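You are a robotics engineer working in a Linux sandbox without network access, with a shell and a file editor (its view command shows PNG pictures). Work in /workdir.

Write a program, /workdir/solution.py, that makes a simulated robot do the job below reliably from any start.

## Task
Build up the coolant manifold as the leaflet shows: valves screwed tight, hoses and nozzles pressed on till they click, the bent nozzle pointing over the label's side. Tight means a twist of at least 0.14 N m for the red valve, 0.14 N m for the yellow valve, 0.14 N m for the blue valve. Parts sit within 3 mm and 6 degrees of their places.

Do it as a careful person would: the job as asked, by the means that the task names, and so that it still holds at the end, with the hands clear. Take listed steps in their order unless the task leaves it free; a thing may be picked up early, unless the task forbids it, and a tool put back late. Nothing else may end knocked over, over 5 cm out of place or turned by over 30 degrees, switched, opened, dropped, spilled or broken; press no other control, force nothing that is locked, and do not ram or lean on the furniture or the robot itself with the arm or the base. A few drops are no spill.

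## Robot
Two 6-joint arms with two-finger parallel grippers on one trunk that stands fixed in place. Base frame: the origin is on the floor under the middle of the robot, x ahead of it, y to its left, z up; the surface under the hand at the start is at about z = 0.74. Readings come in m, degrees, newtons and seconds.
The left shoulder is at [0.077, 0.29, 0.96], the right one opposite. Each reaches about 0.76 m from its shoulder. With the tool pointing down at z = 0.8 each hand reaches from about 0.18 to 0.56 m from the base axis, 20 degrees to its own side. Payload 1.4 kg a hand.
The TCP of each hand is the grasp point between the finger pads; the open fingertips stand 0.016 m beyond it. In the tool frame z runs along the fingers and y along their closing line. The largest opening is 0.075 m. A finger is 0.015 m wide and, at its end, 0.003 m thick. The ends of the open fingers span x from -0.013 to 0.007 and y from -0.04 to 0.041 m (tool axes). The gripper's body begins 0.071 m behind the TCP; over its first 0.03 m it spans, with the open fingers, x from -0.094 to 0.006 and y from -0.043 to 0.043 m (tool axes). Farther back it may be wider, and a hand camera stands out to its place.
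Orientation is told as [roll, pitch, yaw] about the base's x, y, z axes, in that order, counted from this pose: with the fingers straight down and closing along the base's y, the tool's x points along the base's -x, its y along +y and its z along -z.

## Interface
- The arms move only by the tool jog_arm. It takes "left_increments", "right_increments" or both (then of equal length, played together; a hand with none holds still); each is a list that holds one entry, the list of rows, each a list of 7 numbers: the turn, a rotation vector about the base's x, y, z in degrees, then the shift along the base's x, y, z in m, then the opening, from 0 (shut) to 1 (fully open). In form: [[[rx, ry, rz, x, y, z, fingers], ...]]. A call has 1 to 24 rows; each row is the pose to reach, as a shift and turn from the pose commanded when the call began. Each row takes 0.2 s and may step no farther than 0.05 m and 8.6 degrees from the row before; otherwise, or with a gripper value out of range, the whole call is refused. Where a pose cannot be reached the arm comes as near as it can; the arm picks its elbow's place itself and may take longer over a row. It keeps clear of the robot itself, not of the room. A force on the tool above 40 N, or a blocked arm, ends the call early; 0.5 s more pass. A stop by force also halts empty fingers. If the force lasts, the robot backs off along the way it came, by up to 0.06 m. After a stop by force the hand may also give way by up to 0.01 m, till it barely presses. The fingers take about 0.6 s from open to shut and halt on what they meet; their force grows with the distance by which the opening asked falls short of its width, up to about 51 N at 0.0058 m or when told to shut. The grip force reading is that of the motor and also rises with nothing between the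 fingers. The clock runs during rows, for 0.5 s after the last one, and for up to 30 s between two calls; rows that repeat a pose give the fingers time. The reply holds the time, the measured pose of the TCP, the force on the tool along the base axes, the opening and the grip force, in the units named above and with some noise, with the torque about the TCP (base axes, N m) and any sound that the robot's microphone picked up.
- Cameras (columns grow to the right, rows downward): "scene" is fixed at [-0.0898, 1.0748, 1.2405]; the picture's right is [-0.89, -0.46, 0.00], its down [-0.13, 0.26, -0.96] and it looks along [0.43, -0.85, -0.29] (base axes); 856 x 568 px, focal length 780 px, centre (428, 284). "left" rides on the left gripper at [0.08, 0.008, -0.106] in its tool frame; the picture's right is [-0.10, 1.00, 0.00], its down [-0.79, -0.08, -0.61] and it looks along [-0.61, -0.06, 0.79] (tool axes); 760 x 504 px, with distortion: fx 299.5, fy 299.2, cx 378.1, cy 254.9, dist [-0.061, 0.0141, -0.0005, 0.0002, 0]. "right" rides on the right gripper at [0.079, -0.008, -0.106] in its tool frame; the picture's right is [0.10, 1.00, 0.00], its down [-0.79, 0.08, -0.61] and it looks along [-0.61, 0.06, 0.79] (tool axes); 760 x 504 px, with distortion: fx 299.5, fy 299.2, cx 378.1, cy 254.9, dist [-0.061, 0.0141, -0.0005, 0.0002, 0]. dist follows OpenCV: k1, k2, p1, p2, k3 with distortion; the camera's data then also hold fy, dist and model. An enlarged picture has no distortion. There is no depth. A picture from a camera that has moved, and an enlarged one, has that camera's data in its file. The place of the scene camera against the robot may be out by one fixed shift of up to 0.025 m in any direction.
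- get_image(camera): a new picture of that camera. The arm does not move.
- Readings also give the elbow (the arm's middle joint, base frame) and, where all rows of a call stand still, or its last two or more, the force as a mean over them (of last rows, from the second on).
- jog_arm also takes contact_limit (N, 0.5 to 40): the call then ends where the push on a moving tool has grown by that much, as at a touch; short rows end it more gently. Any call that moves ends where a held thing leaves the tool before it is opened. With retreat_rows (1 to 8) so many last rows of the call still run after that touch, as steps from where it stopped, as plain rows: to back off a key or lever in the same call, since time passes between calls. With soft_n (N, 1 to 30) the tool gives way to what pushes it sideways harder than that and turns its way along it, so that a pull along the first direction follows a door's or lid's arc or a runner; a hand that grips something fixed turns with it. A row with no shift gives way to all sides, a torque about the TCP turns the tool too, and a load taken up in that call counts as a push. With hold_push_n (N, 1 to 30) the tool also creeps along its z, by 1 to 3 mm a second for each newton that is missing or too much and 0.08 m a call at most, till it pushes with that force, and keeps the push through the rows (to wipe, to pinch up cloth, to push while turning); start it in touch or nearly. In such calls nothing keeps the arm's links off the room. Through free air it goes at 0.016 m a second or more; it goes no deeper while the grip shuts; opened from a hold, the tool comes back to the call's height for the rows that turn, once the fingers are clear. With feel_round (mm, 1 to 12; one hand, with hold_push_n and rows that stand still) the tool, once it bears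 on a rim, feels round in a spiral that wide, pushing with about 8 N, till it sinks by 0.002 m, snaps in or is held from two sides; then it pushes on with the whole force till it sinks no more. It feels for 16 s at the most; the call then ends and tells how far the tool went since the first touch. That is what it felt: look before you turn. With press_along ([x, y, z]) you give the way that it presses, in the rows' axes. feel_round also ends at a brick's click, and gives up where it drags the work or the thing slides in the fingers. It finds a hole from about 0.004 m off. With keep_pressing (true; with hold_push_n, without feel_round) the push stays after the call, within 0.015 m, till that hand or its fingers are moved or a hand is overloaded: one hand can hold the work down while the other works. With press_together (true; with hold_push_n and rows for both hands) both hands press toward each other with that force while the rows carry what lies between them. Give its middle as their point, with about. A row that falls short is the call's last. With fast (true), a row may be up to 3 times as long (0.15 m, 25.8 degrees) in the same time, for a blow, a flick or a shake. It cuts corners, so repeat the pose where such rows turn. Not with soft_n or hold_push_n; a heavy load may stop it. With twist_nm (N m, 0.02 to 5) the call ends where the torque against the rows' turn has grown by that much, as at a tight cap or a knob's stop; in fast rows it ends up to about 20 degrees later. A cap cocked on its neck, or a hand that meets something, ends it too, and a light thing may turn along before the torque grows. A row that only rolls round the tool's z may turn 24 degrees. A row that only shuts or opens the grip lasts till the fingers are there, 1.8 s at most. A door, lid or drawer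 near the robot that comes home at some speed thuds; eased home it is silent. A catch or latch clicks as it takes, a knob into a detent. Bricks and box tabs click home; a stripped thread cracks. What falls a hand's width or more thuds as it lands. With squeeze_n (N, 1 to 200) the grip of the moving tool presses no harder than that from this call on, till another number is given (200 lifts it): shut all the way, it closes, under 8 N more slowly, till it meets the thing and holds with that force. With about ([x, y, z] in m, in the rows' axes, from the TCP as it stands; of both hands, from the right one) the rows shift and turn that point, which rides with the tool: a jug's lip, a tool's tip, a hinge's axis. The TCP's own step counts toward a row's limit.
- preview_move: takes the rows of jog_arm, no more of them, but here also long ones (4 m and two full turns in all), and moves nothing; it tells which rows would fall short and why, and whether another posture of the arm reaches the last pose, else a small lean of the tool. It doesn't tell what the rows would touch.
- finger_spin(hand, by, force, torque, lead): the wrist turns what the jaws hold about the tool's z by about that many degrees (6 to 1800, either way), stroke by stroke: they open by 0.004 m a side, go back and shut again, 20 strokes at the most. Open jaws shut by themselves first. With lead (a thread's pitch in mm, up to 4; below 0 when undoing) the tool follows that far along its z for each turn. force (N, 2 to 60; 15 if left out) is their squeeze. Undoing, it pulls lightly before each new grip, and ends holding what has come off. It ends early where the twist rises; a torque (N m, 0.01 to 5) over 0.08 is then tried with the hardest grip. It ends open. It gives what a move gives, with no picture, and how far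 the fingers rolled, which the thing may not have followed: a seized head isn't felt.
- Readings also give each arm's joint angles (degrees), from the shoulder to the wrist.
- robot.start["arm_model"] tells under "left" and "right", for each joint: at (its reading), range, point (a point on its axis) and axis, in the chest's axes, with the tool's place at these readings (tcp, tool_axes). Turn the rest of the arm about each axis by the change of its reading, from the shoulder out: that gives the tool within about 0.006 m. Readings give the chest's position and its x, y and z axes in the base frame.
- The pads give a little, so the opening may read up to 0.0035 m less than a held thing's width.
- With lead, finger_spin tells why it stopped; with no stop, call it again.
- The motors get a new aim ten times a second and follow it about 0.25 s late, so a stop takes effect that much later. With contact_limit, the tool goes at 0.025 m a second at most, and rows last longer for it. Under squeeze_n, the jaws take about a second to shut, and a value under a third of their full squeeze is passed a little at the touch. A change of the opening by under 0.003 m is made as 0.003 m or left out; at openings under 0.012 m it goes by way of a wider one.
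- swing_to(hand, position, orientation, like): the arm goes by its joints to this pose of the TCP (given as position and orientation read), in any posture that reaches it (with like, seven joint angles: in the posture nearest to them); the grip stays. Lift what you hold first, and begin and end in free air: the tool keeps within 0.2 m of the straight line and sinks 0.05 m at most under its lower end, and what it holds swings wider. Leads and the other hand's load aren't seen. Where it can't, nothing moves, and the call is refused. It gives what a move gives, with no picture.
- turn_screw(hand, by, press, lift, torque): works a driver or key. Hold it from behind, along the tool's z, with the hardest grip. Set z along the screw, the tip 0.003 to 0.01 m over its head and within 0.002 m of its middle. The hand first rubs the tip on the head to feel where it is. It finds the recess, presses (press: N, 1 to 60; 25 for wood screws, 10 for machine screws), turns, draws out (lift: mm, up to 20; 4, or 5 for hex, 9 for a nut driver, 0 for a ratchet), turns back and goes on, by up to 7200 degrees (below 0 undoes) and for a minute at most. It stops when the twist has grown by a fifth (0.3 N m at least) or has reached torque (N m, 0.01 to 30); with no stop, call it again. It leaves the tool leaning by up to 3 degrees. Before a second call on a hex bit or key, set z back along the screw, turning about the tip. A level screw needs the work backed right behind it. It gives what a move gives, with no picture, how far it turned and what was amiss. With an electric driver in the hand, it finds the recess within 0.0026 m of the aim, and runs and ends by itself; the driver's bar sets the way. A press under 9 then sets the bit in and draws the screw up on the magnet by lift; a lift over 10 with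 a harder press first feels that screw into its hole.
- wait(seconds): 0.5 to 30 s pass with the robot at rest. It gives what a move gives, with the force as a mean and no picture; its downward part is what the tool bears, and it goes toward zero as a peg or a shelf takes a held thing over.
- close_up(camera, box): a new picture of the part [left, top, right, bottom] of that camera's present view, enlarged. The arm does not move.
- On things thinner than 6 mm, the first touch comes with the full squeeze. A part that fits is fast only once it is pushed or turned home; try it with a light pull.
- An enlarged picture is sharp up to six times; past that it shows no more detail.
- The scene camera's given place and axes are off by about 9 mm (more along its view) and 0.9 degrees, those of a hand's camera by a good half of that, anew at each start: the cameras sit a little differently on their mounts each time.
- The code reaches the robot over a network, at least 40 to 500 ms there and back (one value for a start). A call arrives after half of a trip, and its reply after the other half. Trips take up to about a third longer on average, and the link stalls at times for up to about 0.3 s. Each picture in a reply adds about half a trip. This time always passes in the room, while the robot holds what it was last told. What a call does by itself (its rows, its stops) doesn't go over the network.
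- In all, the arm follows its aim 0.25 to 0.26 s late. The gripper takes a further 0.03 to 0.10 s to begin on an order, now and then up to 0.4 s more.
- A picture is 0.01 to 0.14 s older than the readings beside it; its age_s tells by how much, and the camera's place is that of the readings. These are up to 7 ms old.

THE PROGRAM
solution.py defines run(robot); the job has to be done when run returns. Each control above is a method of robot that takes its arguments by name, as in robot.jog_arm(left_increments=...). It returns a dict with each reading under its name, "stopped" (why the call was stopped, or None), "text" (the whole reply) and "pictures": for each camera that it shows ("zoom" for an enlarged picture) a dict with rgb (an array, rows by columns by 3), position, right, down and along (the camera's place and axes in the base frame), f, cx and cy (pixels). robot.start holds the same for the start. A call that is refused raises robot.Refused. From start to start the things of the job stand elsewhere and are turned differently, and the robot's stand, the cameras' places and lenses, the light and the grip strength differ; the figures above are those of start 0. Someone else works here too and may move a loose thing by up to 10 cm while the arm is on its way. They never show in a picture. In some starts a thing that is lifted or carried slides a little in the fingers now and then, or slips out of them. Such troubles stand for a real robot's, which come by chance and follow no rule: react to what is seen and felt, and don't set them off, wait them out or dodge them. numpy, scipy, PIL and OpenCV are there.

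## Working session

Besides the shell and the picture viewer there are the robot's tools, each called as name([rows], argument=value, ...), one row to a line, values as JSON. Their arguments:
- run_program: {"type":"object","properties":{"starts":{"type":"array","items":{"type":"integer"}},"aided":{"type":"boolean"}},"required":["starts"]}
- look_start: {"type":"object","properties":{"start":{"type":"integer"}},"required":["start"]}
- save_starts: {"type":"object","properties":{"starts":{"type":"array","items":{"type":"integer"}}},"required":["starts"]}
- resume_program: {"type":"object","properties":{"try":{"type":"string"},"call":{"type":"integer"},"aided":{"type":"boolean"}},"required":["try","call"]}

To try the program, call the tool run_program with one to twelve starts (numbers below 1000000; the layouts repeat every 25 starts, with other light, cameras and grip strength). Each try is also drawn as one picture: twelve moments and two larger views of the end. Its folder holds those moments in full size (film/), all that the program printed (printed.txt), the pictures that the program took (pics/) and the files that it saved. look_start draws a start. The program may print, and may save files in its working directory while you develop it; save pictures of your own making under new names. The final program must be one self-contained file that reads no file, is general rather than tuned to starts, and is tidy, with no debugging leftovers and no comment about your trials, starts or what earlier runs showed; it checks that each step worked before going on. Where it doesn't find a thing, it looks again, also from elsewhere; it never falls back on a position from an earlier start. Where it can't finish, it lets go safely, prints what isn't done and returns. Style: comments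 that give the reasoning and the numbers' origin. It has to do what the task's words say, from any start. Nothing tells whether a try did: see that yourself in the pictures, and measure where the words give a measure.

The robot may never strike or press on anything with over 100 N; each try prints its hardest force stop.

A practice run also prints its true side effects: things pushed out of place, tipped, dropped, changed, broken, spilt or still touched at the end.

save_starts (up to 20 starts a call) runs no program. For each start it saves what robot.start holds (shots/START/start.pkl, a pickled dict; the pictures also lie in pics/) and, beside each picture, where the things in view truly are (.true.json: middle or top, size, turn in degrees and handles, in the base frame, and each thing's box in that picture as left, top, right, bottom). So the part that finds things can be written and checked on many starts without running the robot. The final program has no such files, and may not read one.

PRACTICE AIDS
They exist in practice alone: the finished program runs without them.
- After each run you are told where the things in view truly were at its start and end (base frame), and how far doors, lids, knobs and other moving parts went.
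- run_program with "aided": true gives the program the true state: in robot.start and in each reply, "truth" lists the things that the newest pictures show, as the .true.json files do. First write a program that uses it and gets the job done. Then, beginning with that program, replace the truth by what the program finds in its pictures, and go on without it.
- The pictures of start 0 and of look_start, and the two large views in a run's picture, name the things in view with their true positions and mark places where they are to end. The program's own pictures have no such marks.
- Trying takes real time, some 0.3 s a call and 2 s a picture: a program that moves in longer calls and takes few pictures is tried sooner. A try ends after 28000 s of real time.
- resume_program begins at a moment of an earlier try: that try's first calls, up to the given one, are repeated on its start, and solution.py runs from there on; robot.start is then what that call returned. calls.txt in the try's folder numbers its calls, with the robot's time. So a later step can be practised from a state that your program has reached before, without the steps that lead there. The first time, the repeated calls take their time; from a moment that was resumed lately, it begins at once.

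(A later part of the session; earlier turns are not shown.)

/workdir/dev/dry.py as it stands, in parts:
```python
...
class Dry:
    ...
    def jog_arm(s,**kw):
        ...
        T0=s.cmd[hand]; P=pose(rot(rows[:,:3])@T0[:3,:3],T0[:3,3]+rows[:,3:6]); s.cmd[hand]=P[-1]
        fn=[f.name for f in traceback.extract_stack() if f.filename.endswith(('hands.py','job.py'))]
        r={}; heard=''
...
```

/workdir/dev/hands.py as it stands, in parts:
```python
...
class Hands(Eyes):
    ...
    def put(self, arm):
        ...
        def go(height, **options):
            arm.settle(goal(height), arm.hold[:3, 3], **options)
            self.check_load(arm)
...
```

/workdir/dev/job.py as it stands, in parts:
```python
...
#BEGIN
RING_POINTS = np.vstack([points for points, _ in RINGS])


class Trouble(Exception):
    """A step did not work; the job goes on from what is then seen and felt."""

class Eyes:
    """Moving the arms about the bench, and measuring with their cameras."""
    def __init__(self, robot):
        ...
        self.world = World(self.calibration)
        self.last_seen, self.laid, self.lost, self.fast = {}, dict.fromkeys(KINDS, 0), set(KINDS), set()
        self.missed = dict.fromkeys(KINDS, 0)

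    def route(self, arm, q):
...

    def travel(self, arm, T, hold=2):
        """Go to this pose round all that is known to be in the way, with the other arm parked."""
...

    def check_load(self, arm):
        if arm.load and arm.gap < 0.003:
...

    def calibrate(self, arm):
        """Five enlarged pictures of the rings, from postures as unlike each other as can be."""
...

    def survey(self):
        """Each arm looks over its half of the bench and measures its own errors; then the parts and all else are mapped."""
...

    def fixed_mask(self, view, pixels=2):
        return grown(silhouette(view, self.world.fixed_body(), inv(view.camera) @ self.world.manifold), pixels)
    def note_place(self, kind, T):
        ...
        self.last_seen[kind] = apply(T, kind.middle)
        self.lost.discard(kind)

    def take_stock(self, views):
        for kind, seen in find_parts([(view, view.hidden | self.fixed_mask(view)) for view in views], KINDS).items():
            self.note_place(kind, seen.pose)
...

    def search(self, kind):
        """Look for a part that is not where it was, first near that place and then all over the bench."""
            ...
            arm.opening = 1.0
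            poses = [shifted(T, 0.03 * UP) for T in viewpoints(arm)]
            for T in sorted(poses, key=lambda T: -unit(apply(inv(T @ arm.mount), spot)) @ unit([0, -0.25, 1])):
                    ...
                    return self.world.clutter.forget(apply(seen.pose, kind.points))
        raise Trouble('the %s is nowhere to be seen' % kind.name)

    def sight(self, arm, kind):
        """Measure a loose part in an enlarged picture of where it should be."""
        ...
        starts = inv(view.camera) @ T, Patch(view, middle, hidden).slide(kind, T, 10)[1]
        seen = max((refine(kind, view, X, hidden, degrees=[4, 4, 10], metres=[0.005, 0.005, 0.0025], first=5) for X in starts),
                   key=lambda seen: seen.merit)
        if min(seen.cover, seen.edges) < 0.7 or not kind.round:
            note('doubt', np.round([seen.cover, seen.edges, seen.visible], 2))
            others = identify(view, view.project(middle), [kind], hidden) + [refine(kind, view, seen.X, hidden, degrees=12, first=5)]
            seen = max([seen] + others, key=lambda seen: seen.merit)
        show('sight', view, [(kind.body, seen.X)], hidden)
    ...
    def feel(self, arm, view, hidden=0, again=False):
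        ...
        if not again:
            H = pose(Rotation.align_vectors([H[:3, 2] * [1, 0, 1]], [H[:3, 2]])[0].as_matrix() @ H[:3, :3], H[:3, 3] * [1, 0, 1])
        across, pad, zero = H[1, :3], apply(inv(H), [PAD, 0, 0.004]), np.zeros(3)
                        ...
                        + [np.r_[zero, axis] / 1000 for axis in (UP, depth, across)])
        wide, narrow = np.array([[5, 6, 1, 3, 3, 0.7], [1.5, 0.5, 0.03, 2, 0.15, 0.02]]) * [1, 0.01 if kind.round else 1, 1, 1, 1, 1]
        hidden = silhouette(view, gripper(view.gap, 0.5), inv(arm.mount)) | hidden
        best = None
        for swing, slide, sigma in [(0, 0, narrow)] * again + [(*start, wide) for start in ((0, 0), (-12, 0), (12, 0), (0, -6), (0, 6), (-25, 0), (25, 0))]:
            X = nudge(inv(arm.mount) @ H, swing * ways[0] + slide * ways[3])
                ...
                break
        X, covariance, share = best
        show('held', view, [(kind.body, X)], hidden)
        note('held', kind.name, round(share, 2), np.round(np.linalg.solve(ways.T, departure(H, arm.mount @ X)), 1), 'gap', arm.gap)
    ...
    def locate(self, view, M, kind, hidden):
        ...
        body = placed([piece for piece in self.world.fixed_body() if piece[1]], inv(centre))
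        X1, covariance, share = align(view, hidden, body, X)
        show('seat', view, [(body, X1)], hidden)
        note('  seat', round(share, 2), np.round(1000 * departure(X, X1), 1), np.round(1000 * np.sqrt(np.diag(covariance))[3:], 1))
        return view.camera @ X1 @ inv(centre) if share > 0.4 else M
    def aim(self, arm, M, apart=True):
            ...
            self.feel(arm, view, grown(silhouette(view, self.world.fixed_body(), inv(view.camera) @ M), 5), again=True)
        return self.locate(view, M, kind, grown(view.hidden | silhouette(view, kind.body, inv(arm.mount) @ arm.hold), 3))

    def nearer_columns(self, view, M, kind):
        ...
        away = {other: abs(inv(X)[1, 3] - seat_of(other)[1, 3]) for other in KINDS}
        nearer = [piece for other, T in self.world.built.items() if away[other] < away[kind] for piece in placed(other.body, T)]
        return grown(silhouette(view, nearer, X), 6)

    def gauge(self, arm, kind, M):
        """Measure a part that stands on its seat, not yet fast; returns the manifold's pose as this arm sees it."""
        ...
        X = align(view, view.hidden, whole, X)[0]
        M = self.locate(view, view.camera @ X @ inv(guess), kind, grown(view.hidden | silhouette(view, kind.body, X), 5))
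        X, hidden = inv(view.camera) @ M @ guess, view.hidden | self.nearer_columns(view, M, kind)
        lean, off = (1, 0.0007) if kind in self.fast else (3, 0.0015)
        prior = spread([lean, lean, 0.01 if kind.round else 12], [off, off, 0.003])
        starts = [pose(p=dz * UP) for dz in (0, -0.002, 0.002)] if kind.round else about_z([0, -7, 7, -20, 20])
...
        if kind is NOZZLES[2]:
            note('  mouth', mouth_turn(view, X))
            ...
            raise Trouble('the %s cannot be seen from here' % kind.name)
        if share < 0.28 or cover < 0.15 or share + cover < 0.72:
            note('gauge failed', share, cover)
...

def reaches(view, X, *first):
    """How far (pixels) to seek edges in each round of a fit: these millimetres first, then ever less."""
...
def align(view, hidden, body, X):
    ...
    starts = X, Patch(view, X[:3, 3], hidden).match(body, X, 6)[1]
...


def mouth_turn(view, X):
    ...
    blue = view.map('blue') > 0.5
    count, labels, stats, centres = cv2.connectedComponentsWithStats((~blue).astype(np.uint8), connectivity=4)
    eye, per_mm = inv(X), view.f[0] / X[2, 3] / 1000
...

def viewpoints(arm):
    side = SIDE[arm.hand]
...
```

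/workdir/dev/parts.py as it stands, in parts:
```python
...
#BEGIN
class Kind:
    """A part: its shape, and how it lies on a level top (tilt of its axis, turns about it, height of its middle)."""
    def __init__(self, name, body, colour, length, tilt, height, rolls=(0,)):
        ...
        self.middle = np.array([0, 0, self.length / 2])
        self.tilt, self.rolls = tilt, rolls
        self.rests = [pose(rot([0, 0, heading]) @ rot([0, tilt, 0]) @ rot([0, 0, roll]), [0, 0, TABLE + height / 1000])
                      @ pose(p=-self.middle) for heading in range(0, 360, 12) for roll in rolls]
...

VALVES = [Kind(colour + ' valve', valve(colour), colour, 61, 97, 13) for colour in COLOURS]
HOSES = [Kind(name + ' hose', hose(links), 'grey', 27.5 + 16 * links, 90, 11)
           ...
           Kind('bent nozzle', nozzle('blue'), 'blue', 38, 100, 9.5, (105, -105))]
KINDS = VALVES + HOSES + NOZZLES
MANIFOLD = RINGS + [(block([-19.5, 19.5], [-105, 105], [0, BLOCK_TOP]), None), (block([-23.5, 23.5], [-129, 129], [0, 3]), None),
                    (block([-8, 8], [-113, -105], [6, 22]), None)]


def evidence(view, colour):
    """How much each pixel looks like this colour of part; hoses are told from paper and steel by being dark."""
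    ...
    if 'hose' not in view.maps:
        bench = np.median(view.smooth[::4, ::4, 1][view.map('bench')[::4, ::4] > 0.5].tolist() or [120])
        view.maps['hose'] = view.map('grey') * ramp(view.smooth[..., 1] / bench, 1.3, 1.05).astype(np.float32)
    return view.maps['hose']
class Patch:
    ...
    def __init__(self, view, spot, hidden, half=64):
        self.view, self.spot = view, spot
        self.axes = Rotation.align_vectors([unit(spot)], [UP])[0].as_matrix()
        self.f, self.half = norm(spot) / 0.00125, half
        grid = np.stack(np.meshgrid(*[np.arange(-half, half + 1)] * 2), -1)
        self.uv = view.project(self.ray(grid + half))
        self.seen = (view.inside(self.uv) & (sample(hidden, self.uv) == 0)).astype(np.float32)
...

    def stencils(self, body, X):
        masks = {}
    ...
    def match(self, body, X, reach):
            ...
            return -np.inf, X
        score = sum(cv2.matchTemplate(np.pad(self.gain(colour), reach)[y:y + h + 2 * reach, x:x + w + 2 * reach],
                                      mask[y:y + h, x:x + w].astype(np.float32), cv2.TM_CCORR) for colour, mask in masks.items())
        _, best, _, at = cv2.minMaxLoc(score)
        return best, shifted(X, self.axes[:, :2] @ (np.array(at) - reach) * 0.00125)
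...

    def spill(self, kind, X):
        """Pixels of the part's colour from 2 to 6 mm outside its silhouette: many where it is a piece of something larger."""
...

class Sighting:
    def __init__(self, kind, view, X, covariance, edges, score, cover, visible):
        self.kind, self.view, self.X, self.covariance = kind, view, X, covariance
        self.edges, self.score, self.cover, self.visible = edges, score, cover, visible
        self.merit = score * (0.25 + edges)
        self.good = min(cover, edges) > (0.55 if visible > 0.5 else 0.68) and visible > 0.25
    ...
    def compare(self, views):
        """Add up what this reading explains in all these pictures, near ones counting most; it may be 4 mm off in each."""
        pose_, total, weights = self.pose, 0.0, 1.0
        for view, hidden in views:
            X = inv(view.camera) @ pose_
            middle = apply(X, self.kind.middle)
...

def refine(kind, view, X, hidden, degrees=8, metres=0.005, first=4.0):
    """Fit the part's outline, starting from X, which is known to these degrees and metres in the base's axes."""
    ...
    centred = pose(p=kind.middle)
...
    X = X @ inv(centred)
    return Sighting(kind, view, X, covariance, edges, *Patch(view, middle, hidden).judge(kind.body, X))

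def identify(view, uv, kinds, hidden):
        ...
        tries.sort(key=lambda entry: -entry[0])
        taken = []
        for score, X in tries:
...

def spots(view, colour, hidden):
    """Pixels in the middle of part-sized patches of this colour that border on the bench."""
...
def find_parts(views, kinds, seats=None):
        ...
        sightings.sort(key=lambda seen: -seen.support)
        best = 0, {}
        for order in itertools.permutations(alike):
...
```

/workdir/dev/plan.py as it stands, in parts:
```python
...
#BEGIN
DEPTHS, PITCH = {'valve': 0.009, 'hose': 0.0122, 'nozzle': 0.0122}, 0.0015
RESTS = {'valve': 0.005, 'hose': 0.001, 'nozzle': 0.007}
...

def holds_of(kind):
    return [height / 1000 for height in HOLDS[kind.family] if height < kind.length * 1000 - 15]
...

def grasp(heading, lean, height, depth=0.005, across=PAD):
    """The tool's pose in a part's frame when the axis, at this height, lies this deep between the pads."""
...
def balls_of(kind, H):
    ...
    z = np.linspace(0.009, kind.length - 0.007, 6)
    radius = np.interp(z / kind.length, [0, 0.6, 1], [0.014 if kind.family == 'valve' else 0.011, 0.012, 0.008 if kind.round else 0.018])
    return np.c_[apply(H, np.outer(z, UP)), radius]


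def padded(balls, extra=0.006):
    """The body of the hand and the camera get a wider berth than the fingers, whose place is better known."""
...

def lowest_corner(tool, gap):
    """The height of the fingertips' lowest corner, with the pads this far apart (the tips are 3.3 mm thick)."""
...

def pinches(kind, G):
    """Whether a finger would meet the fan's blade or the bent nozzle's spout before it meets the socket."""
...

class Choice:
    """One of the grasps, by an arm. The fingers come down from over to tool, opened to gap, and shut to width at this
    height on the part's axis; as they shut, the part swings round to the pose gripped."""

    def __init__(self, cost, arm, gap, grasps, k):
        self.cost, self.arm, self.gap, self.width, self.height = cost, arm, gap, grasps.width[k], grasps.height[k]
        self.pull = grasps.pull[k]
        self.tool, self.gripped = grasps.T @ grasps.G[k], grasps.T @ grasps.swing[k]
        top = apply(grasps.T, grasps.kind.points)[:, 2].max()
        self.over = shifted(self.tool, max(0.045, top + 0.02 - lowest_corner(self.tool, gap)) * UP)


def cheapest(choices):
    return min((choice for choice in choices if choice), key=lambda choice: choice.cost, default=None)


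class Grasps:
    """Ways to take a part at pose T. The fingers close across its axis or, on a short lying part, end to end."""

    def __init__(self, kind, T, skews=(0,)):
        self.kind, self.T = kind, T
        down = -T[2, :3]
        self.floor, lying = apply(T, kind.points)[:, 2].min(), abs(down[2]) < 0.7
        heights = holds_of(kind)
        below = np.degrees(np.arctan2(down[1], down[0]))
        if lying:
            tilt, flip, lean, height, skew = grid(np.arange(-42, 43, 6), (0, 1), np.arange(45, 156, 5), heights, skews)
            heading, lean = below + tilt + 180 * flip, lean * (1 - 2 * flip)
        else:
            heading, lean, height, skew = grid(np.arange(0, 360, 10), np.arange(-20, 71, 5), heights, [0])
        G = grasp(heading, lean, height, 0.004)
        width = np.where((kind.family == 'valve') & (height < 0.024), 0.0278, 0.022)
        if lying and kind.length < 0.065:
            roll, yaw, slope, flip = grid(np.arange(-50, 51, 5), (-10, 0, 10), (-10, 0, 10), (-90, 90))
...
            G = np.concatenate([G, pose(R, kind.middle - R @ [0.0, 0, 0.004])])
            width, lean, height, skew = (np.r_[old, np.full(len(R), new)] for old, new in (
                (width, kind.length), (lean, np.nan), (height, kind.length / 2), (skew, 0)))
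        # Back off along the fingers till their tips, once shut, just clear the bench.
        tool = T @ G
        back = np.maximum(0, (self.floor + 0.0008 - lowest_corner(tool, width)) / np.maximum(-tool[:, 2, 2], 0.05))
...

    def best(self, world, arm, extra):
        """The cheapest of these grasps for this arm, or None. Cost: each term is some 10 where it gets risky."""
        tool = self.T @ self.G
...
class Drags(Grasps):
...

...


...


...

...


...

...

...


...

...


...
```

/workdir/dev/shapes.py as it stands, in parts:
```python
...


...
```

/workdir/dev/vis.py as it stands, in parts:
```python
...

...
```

```bash
cd /workdir/dev; cat > /tmp/e.py <<'E'
exec(open('/tmp/ed.py').read())
sub('hands.py',"arm.settle(goal(height), arm.hold[:3, 3], **options)","arm.settle(goal(height), point=arm.hold[:3, 3], **options)")
# ---- parts
f='parts.py'; head(f,'Finding the parts')
doc(f,'class Kind',"""A part: its shape, and how it lies on a level top (tilt of its axis, height of its middle, turns about its axis), which follows from its shape. rests are all its ways of lying or standing; a hose may stand on its 12 mm board.""")
sub(f,"""        self.tilt, self.rolls = tilt, rolls
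""","""        self.tilt, self.height, self.rolls = tilt, TABLE + height / 1000, rolls
""")
sub(f,"[0, 0, TABLE + height / 1000])","self.height * UP)")
sub('plan.py',"middle[2] = apply(kind.rests[0], kind.middle)[2]","middle[2] = kind.height")
com(f,"VALVES =","In the leaflet's order. The first valve, hose and nozzle make one column, and so on.")
cut(f,"MANIFOLD = ","def evidence","")
sub('shapes.py',"""          + port * [1, 1, 0], colour) for colour, port in PORTS.items()]
""","""          + port * [1, 1, 0], colour) for colour, port in PORTS.items()]
# The rings, the block, its base plate and the inlet.
MANIFOLD = RINGS + [(block([-19.5, 19.5], [-105, 105], [0, BLOCK_TOP]), None),
                    (block([-23.5, 23.5], [-129, 129], [0, 3]), None), (block([-8, 8], [-113, -105], [6, 22]), None)]
""")
sub(f,"KINDS = VALVES + HOSES + NOZZLES\n","KINDS = VALVES + HOSES + NOZZLES\n\n\n")
sub(f,"""        bench = np.median(view.smooth[::4, ::4, 1][view.map('bench')[::4, ::4] > 0.5].tolist() or [120])
        view.maps['hose'] = view.map('grey') * ramp(view.smooth[..., 1] / bench, 1.3, 1.05).astype(np.float32)""","""        view.maps['hose'] = view.map('grey') * ramp(view.smooth[..., 1] / view.bench_level, 1.3, 1.05).astype(np.float32)""")
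sub('vis.py',"""        return self.maps[colour]
""","""        return self.maps[colour]

    @property
    def bench_level(self):
        \"\"\"The bench's brightness, against which dark and bright things are told in any light.\"\"\"
        return np.median(self.smooth[::4, ::4, 1][self.map('bench')[::4, ::4] > 0.5].tolist() or [120])
""")
sub(f,"""        self.view, self.spot = view, spot
""","""        self.view = view
""")
sub(f,"""        grid = np.stack(np.meshgrid(*[np.arange(-half, half + 1)] * 2), -1)
        self.uv = view.project(self.ray(grid + half))""","""        self.uv = view.project(self.ray(np.stack(np.meshgrid(*[np.arange(2 * half + 1)] * 2), -1)))""")
doc(f,'def stencils',"The body's silhouette, colour by colour; its pieces are drawn from the farthest to the nearest.")
sub(f,"""        score = sum(cv2.matchTemplate(np.pad(self.gain(colour), reach)[y:y + h + 2 * reach, x:x + w + 2 * reach],
                                      mask[y:y + h, x:x + w].astype(np.float32), cv2.TM_CCORR) for colour, mask in masks.items())""","""        score = sum(cv2.matchTemplate(np.pad(self.gain(colour), reach)[y:y + h + 2 * reach, x:x + w + 2 * reach],
                                      mask[y:y + h, x:x + w].astype(np.float32), cv2.TM_CCORR)
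                    for colour, mask in masks.items())""")
doc(f,'def spill',"Pixels of the part's colour from 2 to 6 mm outside its silhouette: many, if it is a piece of a larger thing.")
sub(f,"def __init__(self, kind, view, X, covariance, edges, score, cover, visible):\n        self.kind, self.view, self.X, self.covariance = kind, view, X, covariance","def __init__(self, kind, view, X, edges, score, cover, visible):\n        self.kind, self.view, self.X = kind, view, X")
sub(f,"self.merit = score * (0.25 + edges)","self.merit, self.support = score * (0.25 + edges), 0.0")
doc(f,'class Sighting',"""One reading of a part's pose in a picture. A true one has some 0.8 of its outline on edges and of its silhouette covered by its colour; a false one seldom has half of both, unless most of it is hidden.""")
sub(f,"""        pose_, total, weights = self.pose, 0.0, 1.0
        for view, hidden in views:
            X = inv(view.camera) @ pose_""","""        T, total, weights = self.pose, 0.0, 1.0
        for view, hidden in views:
            X = inv(view.camera) @ T""")
sub(f,"""    X, covariance, edges = fit(view, hidden, placed(kind.body, inv(centred)), X @ centred, prior, reaches)""","""    X, _, edges = fit(view, hidden, placed(kind.body, inv(centred)), X @ centred, prior, reaches)""")
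sub(f,"Sighting(kind, view, X, covariance, edges,","Sighting(kind, view, X, edges,")
doc(f,'def refine',"""Fit the part's outline, starting from X, which is known to these degrees and metres in the base's axes. Edges are first sought within so many mm.""")
com(f,"taken = []","Only the three best poses that differ by 30 degrees or more are worth fitting.")
doc(f,'def spots',"Pixels in the middle of part-sized patches (150 to 6000 square mm) of this colour that border on the bench.")
com(f,"best = 0, {}","Each kind takes its best reading that no other has taken; of all orders of choosing, the best in sum wins.")
# ---- world
f='world.py'; head(f,'What stands on the bench, and ways round it')
doc(f,'def solids_of',"A few simple solids that enclose a part at T.")
sub(f,"""        own.append(solid((0, 0), (-13, 13), (27, 43), 3) if kind.colour == 'yellow' else solid((-18, 0), (0, 0), (25, 34), 4))""","""        blade, spout = solid((0, 0), (-13, 13), (27, 43), 3), solid((-18, 0), (0, 0), (25, 34), 4)
        own.append(blade if kind.colour == 'yellow' else spout)""")
com(f,"STAND =","The robot's own stand, in the base frame.")
cut(f,"        across = np.hypot(np.maximum(d[..., 0], 0)","    return nearest\n","""        across = signed(d[..., 0], d[..., 1]) - radius
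        nearest = np.minimum(nearest, signed(across, d[..., 2]))
""")
sub(f,"def distance_to(solids, P):",'''def signed(a, b):
    """The distance to a corner's solid from the distances to its two faces; below zero inside."""
    return np.hypot(np.maximum(a, 0), np.maximum(b, 0)) + np.minimum(np.maximum(a, b), 0)


def distance_to(solids, P):''')
doc(f,'def hand_balls',"""The hand as balls (x, y, z, radius) in the tool frame: points on the fingers' faces, then the gripper's body, its motor, and the camera on its stalk. The sizes are the task's, filled in from pictures of the hand.""")
sub(f,"""            balls += [(x, side * (gap * 500 + out), 16 - back, 0) for side in (-1, 1) for out in (0, finger_thickness(back))]""","""            for out in (0, finger_thickness(back)):
                balls += [(x, side * (gap * 500 + out), 16 - back, 0) for side in (-1, 1)]""")
cut(f,"def padded(" if False else "def wrist_balls","def wrist_balls",'''def padded(balls):
    """The body of the hand and the camera get a berth 6 mm wider than the fingers, whose place is better known."""
    return balls + np.outer(0.006 * ramp(-balls[:, 2], 0.0, 0.09), [0, 0, 0, 1])


''')
cut('plan.py',"def padded(","def lowest_corner","")
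sub(f,"""    def add(self, view, known, weight=1.0):""","""    def add(self, view, known):""")
doc(f,'def add(',"""Enter a picture's votes for each cell: free, taken, wood, paper. A cell is taken where the picture shows no bench both at its foot and 10 mm over it; known pixels don't vote, and steep views count most.""")
sub(f,"""        bench = np.maximum(view.map('bench'), known)
        level = np.median(view.smooth[::4, ::4, 1][view.map('bench')[::4, ::4] > 0.5].tolist() or [120])
        paper = view.map('wood') < 0.5
        paper = (paper & (view.smooth.min(2) > 1.15 * level)).astype(np.float32)
""","""        paper = ((view.map('wood') < 0.5) & (view.smooth.min(2) > 1.15 * view.bench_level)).astype(np.float32)
""")
sub(f,"steep = weight * usable *","steep = usable *")
sub(f,"""        self.votes += np.stack([2 * free, taken, taken * sample(view.map('wood'), uv), taken * sample(paper, uv)], -1) * steep[..., None]
""","""        votes = 2 * free, taken, taken * sample(view.map('wood'), uv), taken * sample(paper, uv)
        self.votes += np.stack(votes, -1) * steep[..., None]
""")
cut(f,"    def heights(self):","class World",'''    def heights(self):
        """Heights go by the stuff: 16 mm for the wooden holders and 35 mm for anything else, and 8 mm more well inside
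        an outline, where pegs may stand. Paper at the back is a leaflet on its stand, which rises away at 55 degrees."""
        free, taken, wood, paper = np.moveaxis(self.votes, -1, 0)
        filled = cv2.morphologyEx((taken > free).astype(np.uint8), cv2.MORPH_OPEN, np.ones((3, 3), np.uint8))

        def share(votes):
            return cv2.blur(votes * filled, (9, 9)) / (cv2.blur(taken * filled, (9, 9)) + 1e-9)

        heights = np.where(share(wood) > 0.3, 0.016, 0.035) * filled
        heights[cv2.distanceTransform(filled, cv2.DIST_L2, 5) * self.CELL > 0.022] += 0.008
        sheet = cv2.morphologyEx((filled * share(paper) > 0.3).astype(np.uint8), cv2.MORPH_OPEN, np.ones((9, 9), np.uint8))
        sheet[self.grid[..., 0] < 0.5] = 0
        behind = np.maximum.accumulate(grown(sheet, 4) & filled, 0)
        return np.maximum(heights, np.minimum(1.4 * self.CELL * behind.cumsum(0), 0.29))

    def distance(self, P):
        """From points to the nearest clutter, which is taken as a stack of slabs with their tops at LEVELS."""
        if self.distances is None:
            heights = self.heights()
            self.distances = np.stack([cv2.distanceTransform((heights <= below).astype(np.uint8), cv2.DIST_L2, 5)
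                                       for below in np.r_[0, self.LEVELS[:-1] + 1e-4]], -1) * self.CELL - self.CELL
        cell = np.clip(np.round((P[..., :2] - self.CORNER) / self.CELL), 0, np.array(self.SHAPE) - 1).astype(int)
        across = np.minimum(self.distances[cell[..., 0], cell[..., 1]], 1)
        over = (P[..., 2:] - TABLE - self.LEVELS).astype(np.float32)
        return np.where((across > 0) & (over > 0), np.hypot(across, over), np.maximum(across, over)).min(-1)


''')
doc(f,'class World',"""Where everything is. A part is loose (with its pose in the base frame), placed on its seat but not yet done, or built (both with their pose in the manifold's frame). blocked holds the tool poses that an arm could not get to.""")
doc(f,'def fixed_body',"The manifold with all that is built on it.")
doc(f,'def distance(self, P, without',"From points to the nearest thing on the bench, but for these kinds of part; it is true up to 0.08 m.")
sub(f,"""            near = np.nonzero((np.abs(flat - piece[0][:3, 3]) < reach).all(1))[0]
            out[near] = np.minimum(out[near], distance_to([piece], flat[near]))""","""            close = np.nonzero((np.abs(flat - piece[0][:3, 3]) < reach).all(1))[0]
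            out[close] = np.minimum(out[close], distance_to([piece], flat[close]))""")
doc(f,'def rise',"""Joint angles straight up from q, every 20 mm, till the hand has 40 mm of room. Nothing on the bench overhangs, so this is the safe way out from among things, and in. A far-stretched arm draws in as it rises.""")
sub(f,"""        Q = np.array([q] + [arm.joints(shifted(T, height * UP), elbow=min(q[2], 45)) for height in np.arange(0.02, 0.25, 0.02)])""","""        Q = np.array([q] + [arm.joints(shifted(T, up * UP), elbow=min(q[2], 45)) for up in np.arange(0.02, 0.25, 0.02)])""")
doc(f,'def route',"""Joint waypoints to the goal: straight there if that is short and free, else up, across by the lowest free way, and down. The arm trails by a quarter of a second, so it stands for two rows before it goes down.""")
sub(f,"""        ways += [[a + first * lift, b + last * lift] for first, last in ((8, 8), (4, 18), (18, 4), (18, 18), (30, 30), (45, 45))]
        ways += [[high + keep * (a - high), high + keep * (b - high)] for keep in ([1, 0, 0, 0, 1, 1], [1, 0, 0, 1, 1, 1], [1, 0.5, 0.5, 0.5, 1, 1])]""","""        ways += [[a + first * lift, b + last * lift]
                 for first, last in ((8, 8), (4, 18), (18, 4), (18, 18), (30, 30), (45, 45))]
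        ways += [[high + keep * (a - high), high + keep * (b - high)]
                 for keep in ([1, 0, 0, 0, 1, 1], [1, 0, 0, 1, 1, 1], [1, 0.5, 0.5, 0.5, 1, 1])]""")
com(f,"a, b, lift, high =","The ways across: level, with the shoulder ever more raised, and at last by way of a high, drawn-in posture.")
E
python3 /tmp/e.py && ./b.sh y2
```

```text
built
```

```bash
cd /workdir/dev; cat > /tmp/e.py <<'E'
exec(open('/tmp/ed.py').read())
f='plan.py'; head(f,'Choosing grasps')
cut(f,"DEPTHS, PITCH =","def holds_of",'''# Choices are made by cost. Each term is scaled to be about 1 where it is a nuisance and 10 where it gets risky.

# From the shapes: how deep a part sits in what takes it (a valve's thread, a socket over its ball), how far over that
# it rests when merely set on, and the thread's pitch, which is a valve's descent over its turns.
DEPTHS = {'valve': 0.009, 'hose': 0.0122, 'nozzle': 0.0122}
RESTS = {'valve': 0.005, 'hose': 0.001, 'nozzle': 0.007}
PITCH = 0.0015
# Heights (mm) along a part at which it is a plain cylinder; the first is the best for fitting it.
HOLDS = {'valve': (40, 17), 'hose': (20.5, 36.5, 8, 52.5, 68.5), 'nozzle': (8.5, 6.5)}
# For work from above: the heights of a valve's body, of a hose's second link and of a nozzle's socket, and gaps that
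# leave 9 mm to each side of a standing part, or 15 mm on the way to it.
TOP_HOLDS = {'valve': 0.040, 'hose': 0.0365, 'nozzle': 0.010}
VALVE_GAP, TOP_GAP, WIDE_GAP = 0.042, 0.040, 0.052
# The middle of the pads along the tool's x, and the fingertips' corners, from the spans that the task gives.
PAD = -0.003
TIP_CORNERS = np.array([[x, side, 0.016] for x in (-0.011, 0.006) for side in (-1, 1)])
# The leans at which a part can be held for fitting; beyond 85 degrees the camera would meet the bench.
LEANS = np.arange(15, 86, 5.0)
COLUMNS = [list(column) for column in zip(VALVES, HOSES, NOZZLES)]


''')
cut(f,"LEANS = np.arange(15, 86, 5.0)\n\n\ndef lean_costs","def lean_costs","")
cut(f,"VALVE_HOLD, VALVE_GAP, TOP_GAP","def plan_screwing","")
cut(f,"\n\ndef top_hold",None,"")
doc(f,'def holds_of',"The heights at which this part can be held; its last 15 mm are the ball.")
sub(f,"""    radius = np.interp(z / kind.length, [0, 0.6, 1], [0.014 if kind.family == 'valve' else 0.011, 0.012, 0.008 if kind.round else 0.018])
    return np.c_[apply(H, np.outer(z, UP)), radius]""","""    radii = 0.014 if kind.family == 'valve' else 0.011, 0.012, 0.008 if kind.round else 0.018
    return np.c_[apply(H, np.outer(z, UP)), np.interp(z / kind.length, [0, 0.6, 1], radii)]""")
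cut(f,"class Choice:","    def best(",'''class Choice:
    """One of the grasps, by an arm. The fingers come down from over to tool, opened to gap, and shut to width at this
    height on the part's axis; as they shut, the part swings round to the pose gripped. A drag goes on by pull."""

    def __init__(self, cost, arm, gap, grasps, k):
        self.cost, self.arm, self.gap = cost, arm, gap
        self.width, self.height, self.pull = grasps.width[k], grasps.height[k], grasps.pull[k]
        self.tool, self.gripped = grasps.T @ grasps.G[k], grasps.T @ grasps.swing[k]
        top = apply(grasps.T, grasps.kind.points)[:, 2].max()
        self.over = shifted(self.tool, max(0.045, top + 0.02 - lowest_corner(self.tool, gap)) * UP)


def cheapest(choices):
    return min((choice for choice in choices if choice), key=lambda choice: choice.cost, default=None)


class Grasps:
    """Ways to take a part at pose T. The fingers close across its axis or, on a short lying part, end to end. They may
    come slanted, one lower than the other, or skewed to the part, which then swings into line as they shut."""

    def __init__(self, kind, T, skews=(0,)):
        self.kind, self.T = kind, T
        down = -T[2, :3]
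        self.floor, lying = apply(T, kind.points)[:, 2].min(), abs(down[2]) < 0.7
        below = np.degrees(np.arctan2(down[1], down[0]))
        if lying:
            tilt, flip, lean, height, skew = grid(range(-42, 43, 6), (0, 1), range(45, 156, 5), holds_of(kind), skews)
            heading, lean = below + tilt + 180 * flip, lean * (1 - 2 * flip)
        else:
            heading, lean, height, skew = grid(range(0, 360, 10), range(-20, 71, 5), holds_of(kind), [0])
        G = grasp(heading, lean, height, 0.004)
        width = np.where((kind.family == 'valve') & (height < 0.024), 0.0278, 0.022)
        # End to end, a part has to leave 10 mm of the 75 mm opening. Such grasps are marked by having no lean.
        if lying and kind.length < 0.065:
            roll, yaw, slope, flip = grid(range(-50, 51, 5), (-10, 0, 10), (-10, 0, 10), (-90, 90))
            R = aiming(below + roll, 90) @ turned(UP, flip + yaw) @ turned([1.0, 0, 0], slope)
            G = np.concatenate([G, pose(R, kind.middle - R @ [0.0, 0, 0.004])])
            width, lean, height, skew = (np.r_[old, np.full(len(R), new)] for old, new in (
                (width, kind.length), (lean, np.nan), (height, kind.length / 2), (skew, 0)))
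        # Back off along the fingers till their tips, once shut, just clear the bench; they must still pass the axis.
        tool = T @ G
        back = np.maximum(0, (self.floor + 0.0008 - lowest_corner(tool, width)) / np.maximum(-tool[:, 2, 2], 0.05))
        G[:, :3, 3] -= G[:, :3, 2] * back[:, None]
        sine, cosine = np.abs(np.sin(np.radians(lean))), np.abs(np.cos(np.radians(lean)))
        overlap = np.where(np.isnan(lean), 0.014 - back, (0.012 - back) * sine + 0.008 * cosine)
        keep = (overlap > 0.001) & (tool[:, 2, 2] < -0.3) & (np.isnan(lean) | ~pinches(kind, G))
        keep &= (skew == 0) | (np.abs(height - kind.length / 2) < 0.016)
        self.lean, self.height, self.width, skew = lean[keep], height[keep], width[keep], skew[keep]
        middle = pose(p=np.outer(self.height, UP))
        self.swing = middle @ pose(turned(down, skew)) @ inv(middle)
        self.G, self.pull = self.swing @ G[keep], np.zeros((len(skew), 3))
        self.span = (self.width + 0.024 * np.abs(np.sin(np.radians(skew)))) / np.cos(np.radians(skew))
        slant = np.degrees(np.arcsin(np.abs(tool[keep, 2, 1]))) * lying
        self.shallow = 8 * ramp(overlap[keep], 0.007, 0.001) ** 2
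        self.cost = 0.02 * slant ** 2 + self.shallow + 8 * np.isnan(self.lean)
        self.cost += (0.012 if kind.family == 'nozzle' else 0.005) * skew ** 2 + (skew != 0)
        if not lying and kind.family == 'nozzle':
            self.cost += 0.3 * np.abs(self.lean - 15)

''')
doc(f,'def best(',"""The cheapest of these grasps for this arm, or None. Room is dear to work out, so that is done in the order of the other costs. The fingers get 14 mm of play round the part or, in a tight place, 8 mm.""")
sub(f,"""                rooms = [world.clearance(arm, shifted(at, lift), balls, [self.kind], floor=False) for lift in (0, 0.02 * way, 0.05 * UP, 0.1 * UP)]
""","""                rooms = [world.clearance(arm, shifted(at, lift), balls, [self.kind], floor=False)
                         for lift in (0, 0.02 * way, 0.05 * UP, 0.1 * UP)]
""")
sub(f,"""        margin = np.minimum(arm.ik(tool)[1], arm.ik(shifted(tool, 0.045 * UP))[1])
        cost = np.where(margin > 1.5,""","""        margin = margin_of(arm, tool)
        cost = np.where(margin > 1.5,""")
sub(f,"margin = np.minimum(other.ik(tool)[1], other.ik(shifted(tool, 0.045 * UP))[1])\n                later = np.minimum(later, cost + 40 * ramp(margin, 25, 0) ** 2)","later = np.minimum(later, cost + 40 * ramp(margin_of(other, tool), 25, 0) ** 2)")
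sub(f,"margin = np.minimum(arm.ik(tool)[1], arm.ik(shifted(tool, 0.045 * UP))[1])","margin = margin_of(arm, tool)")
sub(f,"def lowest_corner(",'''def margin_of(arm, tool):
    """The margin to the joints' limits at these tool poses and 45 mm over them, from where the hand comes down."""
    return np.minimum(arm.ik(tool)[1], arm.ik(shifted(tool, 0.045 * UP))[1])


def lowest_corner(''')
cut(f,"        heading, lean, roll, beyond, self.height = grid(","        top = apply(T, np.outer(self.height","""        headings = np.degrees(np.arctan2(out[1], out[0])) + np.arange(-30, 31, 10)
        heading, lean, roll, beyond, self.height = grid(headings, range(40, 73, 4), (-90, 90), range(8, 33, 4), holds_of(kind))
""")
sub(f,"""    cost = np.where(margin > 3, 12 * ramp(margin, 18, 3) ** 2 + 0.05 * np.abs(q[0, ..., 4]) + 0.02 * np.abs(q[0, ..., 5]), np.inf)
""","""    cost = np.where(margin > 3, 12 * ramp(margin, 18, 3) ** 2 + np.abs(q[0, ..., 4:]) @ [0.05, 0.02], np.inf)
""")
doc(f,'def lean_costs',"The cost of fitting a part that is held at this height, for each of LEANS; 45 degrees both shows and presses well.")
doc(f,'def unlike',"The cost of changing from the grasp over which the hand already stands.")
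doc(f,'def plan_any',"The safest way to take the part at all: near its middle, and so that the hand can lay it flat.")
sub(f,"""        extra[lowest_corner(grasps.G, grasps.width) < -0.0052] = np.inf
""","""        # Fingertips that stand out over 5 mm below the part would meet what it goes onto.
        extra[lowest_corner(grasps.G, grasps.width) < -0.0052] = np.inf
""")
sub(f,"""    eye, axis = (tool @ arm.mount)[:, None, None, :3, 3], apply(T, np.outer(np.linspace(0.1, 0.9, 5) * kind.length, UP))
""","""    eye = (tool @ arm.mount)[:, None, None, :3, 3]
    axis = apply(T, np.outer(np.linspace(0.1, 0.9, 5) * kind.length, UP))
""")
sub(f,"""    cost += 3 * ramp(in_sight(world, arm, tool, kind, T, [kind]), 0.7, 0) + 2 * ramp(distance_to(world.solids(KINDS), behind), 0.008, -0.005)
""","""    cost += 3 * ramp(in_sight(world, arm, tool, kind, T, [kind]), 0.7, 0)
    cost += 2 * ramp(distance_to(world.solids(KINDS), behind), 0.008, -0.005)
""")
sub(f,"""    return pose(rot(across * (kind.tilt - np.degrees(np.arccos(T[2, 2])))) @ T[:3, :3], middle) @ pose(p=-kind.middle)""","""    tipping = rot(across * (kind.tilt - np.degrees(np.arccos(T[2, 2]))))
    return pose(tipping @ T[:3, :3], middle) @ pose(p=-kind.middle)""")
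doc(f,'def plan_laying',"""Where to let go of a part that this arm holds at H, pitched so far from how it will lie, so that it can then be taken for fitting: its pose, or None. The places lie between the robot and the manifold, where both arms reach well.""")
sub(f,"""    lying = pose(turned(UP, heading) @ rot([0, kind.tilt, 0]), np.c_[x, y, np.full_like(x, TABLE + 0.011)]) @ pose(p=-kind.middle)
""","""    centred = pose(turned(UP, heading) @ rot([0, kind.tilt, 0]), np.c_[x, y, np.full_like(x, TABLE + 0.011)])
    lying = centred @ pose(p=-kind.middle)
""")
sub(f,"(lying @ pose(p=kind.middle) @ pose(rot([0, pitch, 0]))","(centred @ pose(rot([0, pitch, 0]))")
sub(f,"""    drop = np.maximum(TABLE - apply(T[0], kind.points)[..., 2].min(1), TABLE - lowest_corner(tool[0], arm.gap + 0.008))
    fall = apply(T[0], kind.points)[..., 2].min(1) + drop - TABLE
    T, tool = shifted(T, np.outer(drop, UP)), shifted(tool, np.outer(drop, UP))
""","""    # The part comes down till it or an opening finger meets the bench; in the second case it has a little way to fall.
    foot = apply(T[0], kind.points)[..., 2].min(1)
    lift = TABLE - np.minimum(foot, lowest_corner(tool[0], arm.gap + 0.008))
    T, tool, fall = shifted(T, np.outer(lift, UP)), shifted(tool, np.outer(lift, UP)), foot + lift - TABLE
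""")
com(f,"T, cost = T[clear][:48:4]","A dozen of the best get the full test.")
sub(f,"def plan_screwing(world, arms, kind, present):","def plan_screwing(world, arms, kind, present):")
sub(f,"""             for arm in arms for lean, headings, _ in sweeps(world, arm, kind, VALVE_HOLD, VALVE_GAP) if len(headings) > 6]""","""             for arm in arms for lean, headings, _ in sweeps(world, arm, kind, VALVE_GAP) if len(headings) > 6]""")
sub(f,"def sweeps(world, arm, kind, height, gap):","def sweeps(world, arm, kind, gap):")
sub(f,"grasp(heading, lean, height + 0 * lean)\n    q, margin","grasp(heading, lean, TOP_HOLDS[kind.family])\n    q, margin")
sub(f,"grasp(0 * LEANS, LEANS, height + 0 * LEANS)","grasp(0, LEANS, height)")
cut(f,"def plan_pressing",None,'''def plan_pressing(world, arms, kind, turn, present):
    """A grasp from above on a part that stands at this turn, from which it can be turned right (or nearer to that) and
    pressed hard: the arm, lean, heading, and the least and the greatest heading that it may be turned to."""
    plans, needed = [], 0.0 if kind.round else -off_turn(kind, turn)
    for arm in arms:
        for lean, headings, q in sweeps(world, arm, kind, TOP_GAP):
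            # At both ends of the turn, the hand needs a way in or out, and a view of the part.
            tool, column = arm.fk(q), column_of(kind)
            half_out, out = (shifted(tool, far * way_out(tool)) for far in (0.025, 0.055))
            room = np.minimum(world.clearance(arm, half_out, padded(hand_balls(TOP_GAP)), column),
                              world.clearance(arm, out, padded(hand_balls(WIDE_GAP)), column))
            way = 20 * ramp(room, 0.01, -0.005) ** 2 + 20 * ramp(arm.ik(out)[1], 5, -5)
            way += 15 * ramp(in_sight(world, arm, tool, kind, world.manifold @ seat_of(kind), column), 0.6, 0.2)
            # It presses best where it is stiff, and the commands for 26 N have to lie within the joints' limits.
            per_newton, give = yielding(q, np.zeros((len(q), 3)))
            wound = q + 26 * per_newton
            spare = np.minimum(wound - LIMITS[:, 0], LIMITS[:, 1] - wound).min(1)
            pressing = 2 * give + 10 * ramp(spare, 4, -8) + np.abs(q[:, 4:]) @ [0.05, 0.01]
            ends = np.clip(headings + needed, headings[0], headings[-1])
            short = np.abs(ends - headings - needed)
            cost = way + np.interp(ends, headings, way + pressing) + 0.3 * short + 15 * (short > 0.5)
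            cost += 6 * (arm is not present) + 0.02 * np.abs(q - arm.q).max(1)
            cost += 4 * ramp(np.minimum(ends - headings[0], headings[-1] - ends), 15, 0)
            for error in (-8, 8):
                cost[pinches(kind, grasp(headings - turn + error, lean, TOP_HOLDS[kind.family], 0.007))] = np.inf
            plans.append((cost.min(), arm, lean, headings[cost.argmin()], headings[0], headings[-1]))
    best = min(plans, key=lambda plan: plan[0], default=[np.inf])
    return best[1:] if np.isfinite(best[0]) else None
''')
doc(f,'def grasp(',"""The tool's pose in a part's frame when the axis, at this height, lies this deep between the pads. At a lean of 0 the fingers point along the part toward its foot; at 90 they point across it, with the camera toward the foot.""")
doc(f,'def pinches',"""Whether a finger would meet the fan's blade or the bent nozzle's spout before it meets the socket, whose radius is 11 mm. The points (mm) are their outermost ones.""")

# ---- job
f='job.py'; head(f,'Looking')
cut(f,"RING_POINTS =","class Trouble",'''# Out to the side and high up, clear of the bench and of the other arm's work (left arm; the right one is mirrored).
PARK = np.array([35.0, 0.0, 100.0, 70.0, 0.0, 0.0])
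# Places, headings and leans of the left hand from which its half of the bench shows in overlapping pictures. They lie
# 0.2 m or more over the bench, and short of the leaflets at the back.
SURVEY = [((0.25, 0.40, 0.97), 10, 0), ((0.44, 0.38, 1.00), 5, 16), ((0.54, 0.30, 1.02), 0, 30),
          ((0.50, 0.07, 1.01), -15, 31), ((0.40, 0.06, 0.97), -10, 14), ((0.28, 0.08, 0.96), -25, 0)]
# What is not found is sought again with those places shifted, and the headings turned, by these amounts.
ELSEWHERE = [((0, 0, 0), 0), ((-0.02, 0.07, 0.01), 15), ((-0.04, -0.05, 0.02), -15)]
RING_POINTS = np.vstack([points for points, _ in RINGS])


''')
cut(f,"def viewpoints",None,'''def viewpoints(arm, attempt):
    side, (shift, turn) = SIDE[arm.hand], ELSEWHERE[attempt % len(ELSEWHERE)]
    return [pose(aiming((heading + turn) * side, lean), np.add(p, shift) * [1, side, 1]) for p, heading, lean in SURVEY]
''')
sub(f,"""        self.last_seen, self.laid, self.lost, self.fast = {}, dict.fromkeys(KINDS, 0), set(KINDS), set()
        self.missed = dict.fromkeys(KINDS, 0)
""","""        self.robot, self.last_seen, self.lost, self.fast = robot, {}, set(KINDS), set()
        # For each part, how often it has been laid aside, missed by the fingers, and sought in vain.
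        self.laid, self.missed, self.vain = (dict.fromkeys(KINDS, 0) for _ in range(3))
""")
doc(f,'def route',"A way to q with room for the hand and its load; empty fingers may be anywhere between shut and open.")
doc(f,'def travel',"""Go to this pose round all that is known to be in the way, with the other arm parked. Friction leaves a free arm under 10 mm short; one that stays 20 mm off after three goes has met something.""")
doc(f,'def check_load',"Every part is 6 mm thick or more wherever it is held, so shut fingers are empty.")
doc(f,'def calibrate',"""Five enlarged pictures of the rings, from postures as unlike each other as can be, which tells the joints' errors apart. They are picked from random ones that keep the hand 0.19 m over the bench.""")
cut(f,"    def survey(self):","    def fixed_mask",'''    def overlook(self, arm, attempt):
        """Pictures of this arm's half of the bench; those that show the rings go into the calibration."""
        self.park(self.arms[arm is self.arms[0]])
        views = []
        for T in viewpoints(arm, attempt):
            arm.follow([ik(arm.hand, T)[0]], hold=3)
            views.append(arm.look())
            rings = find_rings(views[-1])
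            if rings:
                self.calibration.add(views[-1], *rings)
        arm.tips = find_tips(views)
        return views

    def survey(self):
        """Each arm looks over its half of the bench and measures its own errors; then the parts and all else are mapped."""
        views, waiting = [], list(self.arms)
        self.park(self.arms[0])
        for attempt, arm in itertools.product(range(len(ELSEWHERE)), self.arms):
            if arm in waiting:
                views += self.overlook(arm, attempt)
                if self.calibration.place is not None:
                    self.calibrate(arm)
                if len(self.calibration.sightings[arm]) >= 4:
                    waiting.remove(arm)
        if waiting:
            raise Trouble('the %s hand\\'s camera does not find the manifold' % waiting[0].hand)
        self.take_stock(views)

''')
doc(f,'def fixed_mask',"The pixels of the manifold and of what is built on it.")
sub(f,"""        self.lost.discard(kind)

    def take_stock""","""        self.lost.discard(kind)
        self.vain[kind] = 0

    def take_stock""")
doc(f,'def take_stock',"Find the parts; whatever else hides the bench is clutter.")
doc(f,'def search',"""Look for a part that is not where it was, first near that place and then all over the bench; it may also have stayed on its seat. It takes two pictures, and a reading that explains half a nozzle's pixels (80).""")
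sub(f,"for T in viewpoints(arm)]","for T in viewpoints(arm, self.vain[kind])]")
sub(f,"""        raise Trouble('the %s is nowhere""","""        self.vain[kind] += 1
        raise Trouble('the %s is nowhere""")
doc(f,'def sight(',"""Measure a loose part in an enlarged picture of where it should be; gives whether that worked. If its place is in plain view and the part is not there, someone has moved it, or it has rolled.""")
sub(f,"""        seen = max((refine(kind, view, X, hidden, degrees=[4, 4, 10], metres=[0.005, 0.005, 0.0025], first=5) for X in starts),
                   key=lambda seen: seen.merit)
""","""        seen = max((refine(kind, view, X, hidden, [4, 4, 10], [0.005, 0.005, 0.0025], first=5) for X in starts),
                   key=lambda seen: seen.merit)
        # After a poor fit, and for a nozzle that may have rocked over, all ways of lying get their chance.
""")
sub(f,"""            others = identify(view, view.project(middle), [kind], hidden) + [refine(kind, view, seen.X, hidden, degrees=12, first=5)]
            seen = max([seen] + others, key=lambda seen: seen.merit)""","""            others = identify(view, view.project(middle), [kind], hidden)
            seen = max([seen, *others, refine(kind, view, seen.X, hidden, 12, first=5)], key=lambda seen: seen.merit)""")
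sub(f,"""            H = pose(Rotation.align_vectors([H[:3, 2] * [1, 0, 1]], [H[:3, 2]])[0].as_matrix() @ H[:3, :3], H[:3, 3] * [1, 0, 1])""","""            into_plane = Rotation.align_vectors([H[:3, 2] * [1, 0, 1]], [H[:3, 2]])[0].as_matrix()
            H = pose(into_plane @ H[:3, :3], H[:3, 3] * [1, 0, 1])""")
sub(f,"""        wide, narrow = np.array([[5, 6, 1, 3, 3, 0.7], [1.5, 0.5, 0.03, 2, 0.15, 0.02]]) * [1, 0.01 if kind.round else 1, 1, 1, 1, 1]
""","""        free = np.array([1, 0.01 if kind.round else 1, 1, 1, 1, 1])
        wide, narrow = free * [5, 6, 1, 3, 3, 0.7], free * [1.5, 0.5, 0.03, 2, 0.15, 0.02]
        starts = [(swing, slide, wide) for swing, slide in ((0, 0), (-12, 0), (12, 0), (0, -6), (0, 6), (-25, 0), (25, 0))]
""")
sub(f,"[(0, 0, narrow)] * again + [(*start, wide) for start in ((0, 0), (-12, 0), (12, 0), (0, -6), (0, 6), (-25, 0), (25, 0))]:","[(0, 0, narrow)] * again + starts:")
sub(f,"        X, covariance, share = best\n","        X, _, share = best\n")
sub(f,"X1, covariance, share = align(","X1, _, share = align(")
sub(f,", np.round(1000 * np.sqrt(np.diag(covariance))[3:], 1))",")")
sub(f,"""        return self.locate(view, M, kind, grown(view.hidden | silhouette(view, kind.body, inv(arm.mount) @ arm.hold), 3))""","""        held = silhouette(view, kind.body, inv(arm.mount) @ arm.hold)
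        return self.locate(view, M, kind, grown(view.hidden | held, 3))""")
sub(f,"""        nearer = [piece for other, T in self.world.built.items() if away[other] < away[kind] for piece in placed(other.body, T)]""","""        nearer = [piece for other, T in self.world.built.items() if away[other] < away[kind]
                  for piece in placed(other.body, T)]""")
sub(f,"""        M = self.locate(view, view.camera @ X @ inv(guess), kind, grown(view.hidden | silhouette(view, kind.body, X), 5))
""","""        M = self.locate(view, view.camera @ X @ inv(guess), kind, grown(view.hidden | silhouette(view, kind.body, X), 5))
        # A part that has clicked stands true; one that merely rests there may lean by some degrees.
""")
sub(f,"""        X, _, share = max((fit(view, hidden, kind.body, X @ start, prior, reaches(view, X, 3)) for start in starts), key=lambda tried: tried[2])""","""        X, _, share = max((fit(view, hidden, kind.body, X @ start, prior, reaches(view, X, 3)) for start in starts),
                          key=lambda tried: tried[2])""")
com(f,"if share < 0.28 or cover","In the fingers' shade a part shows less of its colour and of its edges, but an empty seat shows next to none.")
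sub(f,"""    return max((fit(view, hidden, body, start, spread(0.8, 0.003), reaches(view, X, 3), X) for start in starts), key=lambda tried: tried[2])""","""    return max((fit(view, hidden, body, start, spread(0.8, 0.003), reaches(view, X, 3), X) for start in starts),
               key=lambda tried: tried[2])""")
sub(f,"    count, labels, stats, centres = cv2.connectedComponentsWithStats((~blue)","    _, labels, stats, centres = cv2.connectedComponentsWithStats((~blue)")
doc(f,'def gauge',"Measure a part that stands on its seat and is not yet done; returns the manifold's pose as this arm sees it.")
s=open(f).read(); i=s.index('def reaches('); j=s.index('class Eyes')
open(f,'w').write(s[:j]+s[i:]+'\n\n'+s[j:i].rstrip()+'\n')
sub('hands.py',"top_hold(kind)","TOP_HOLDS[kind.family]")
s=open('hands.py').read().replace('VALVE_HOLD',"TOP_HOLDS['valve']"); open('hands.py','w').write(s)
E
python3 /tmp/e.py && ./b.sh y2
```

```text
built
```

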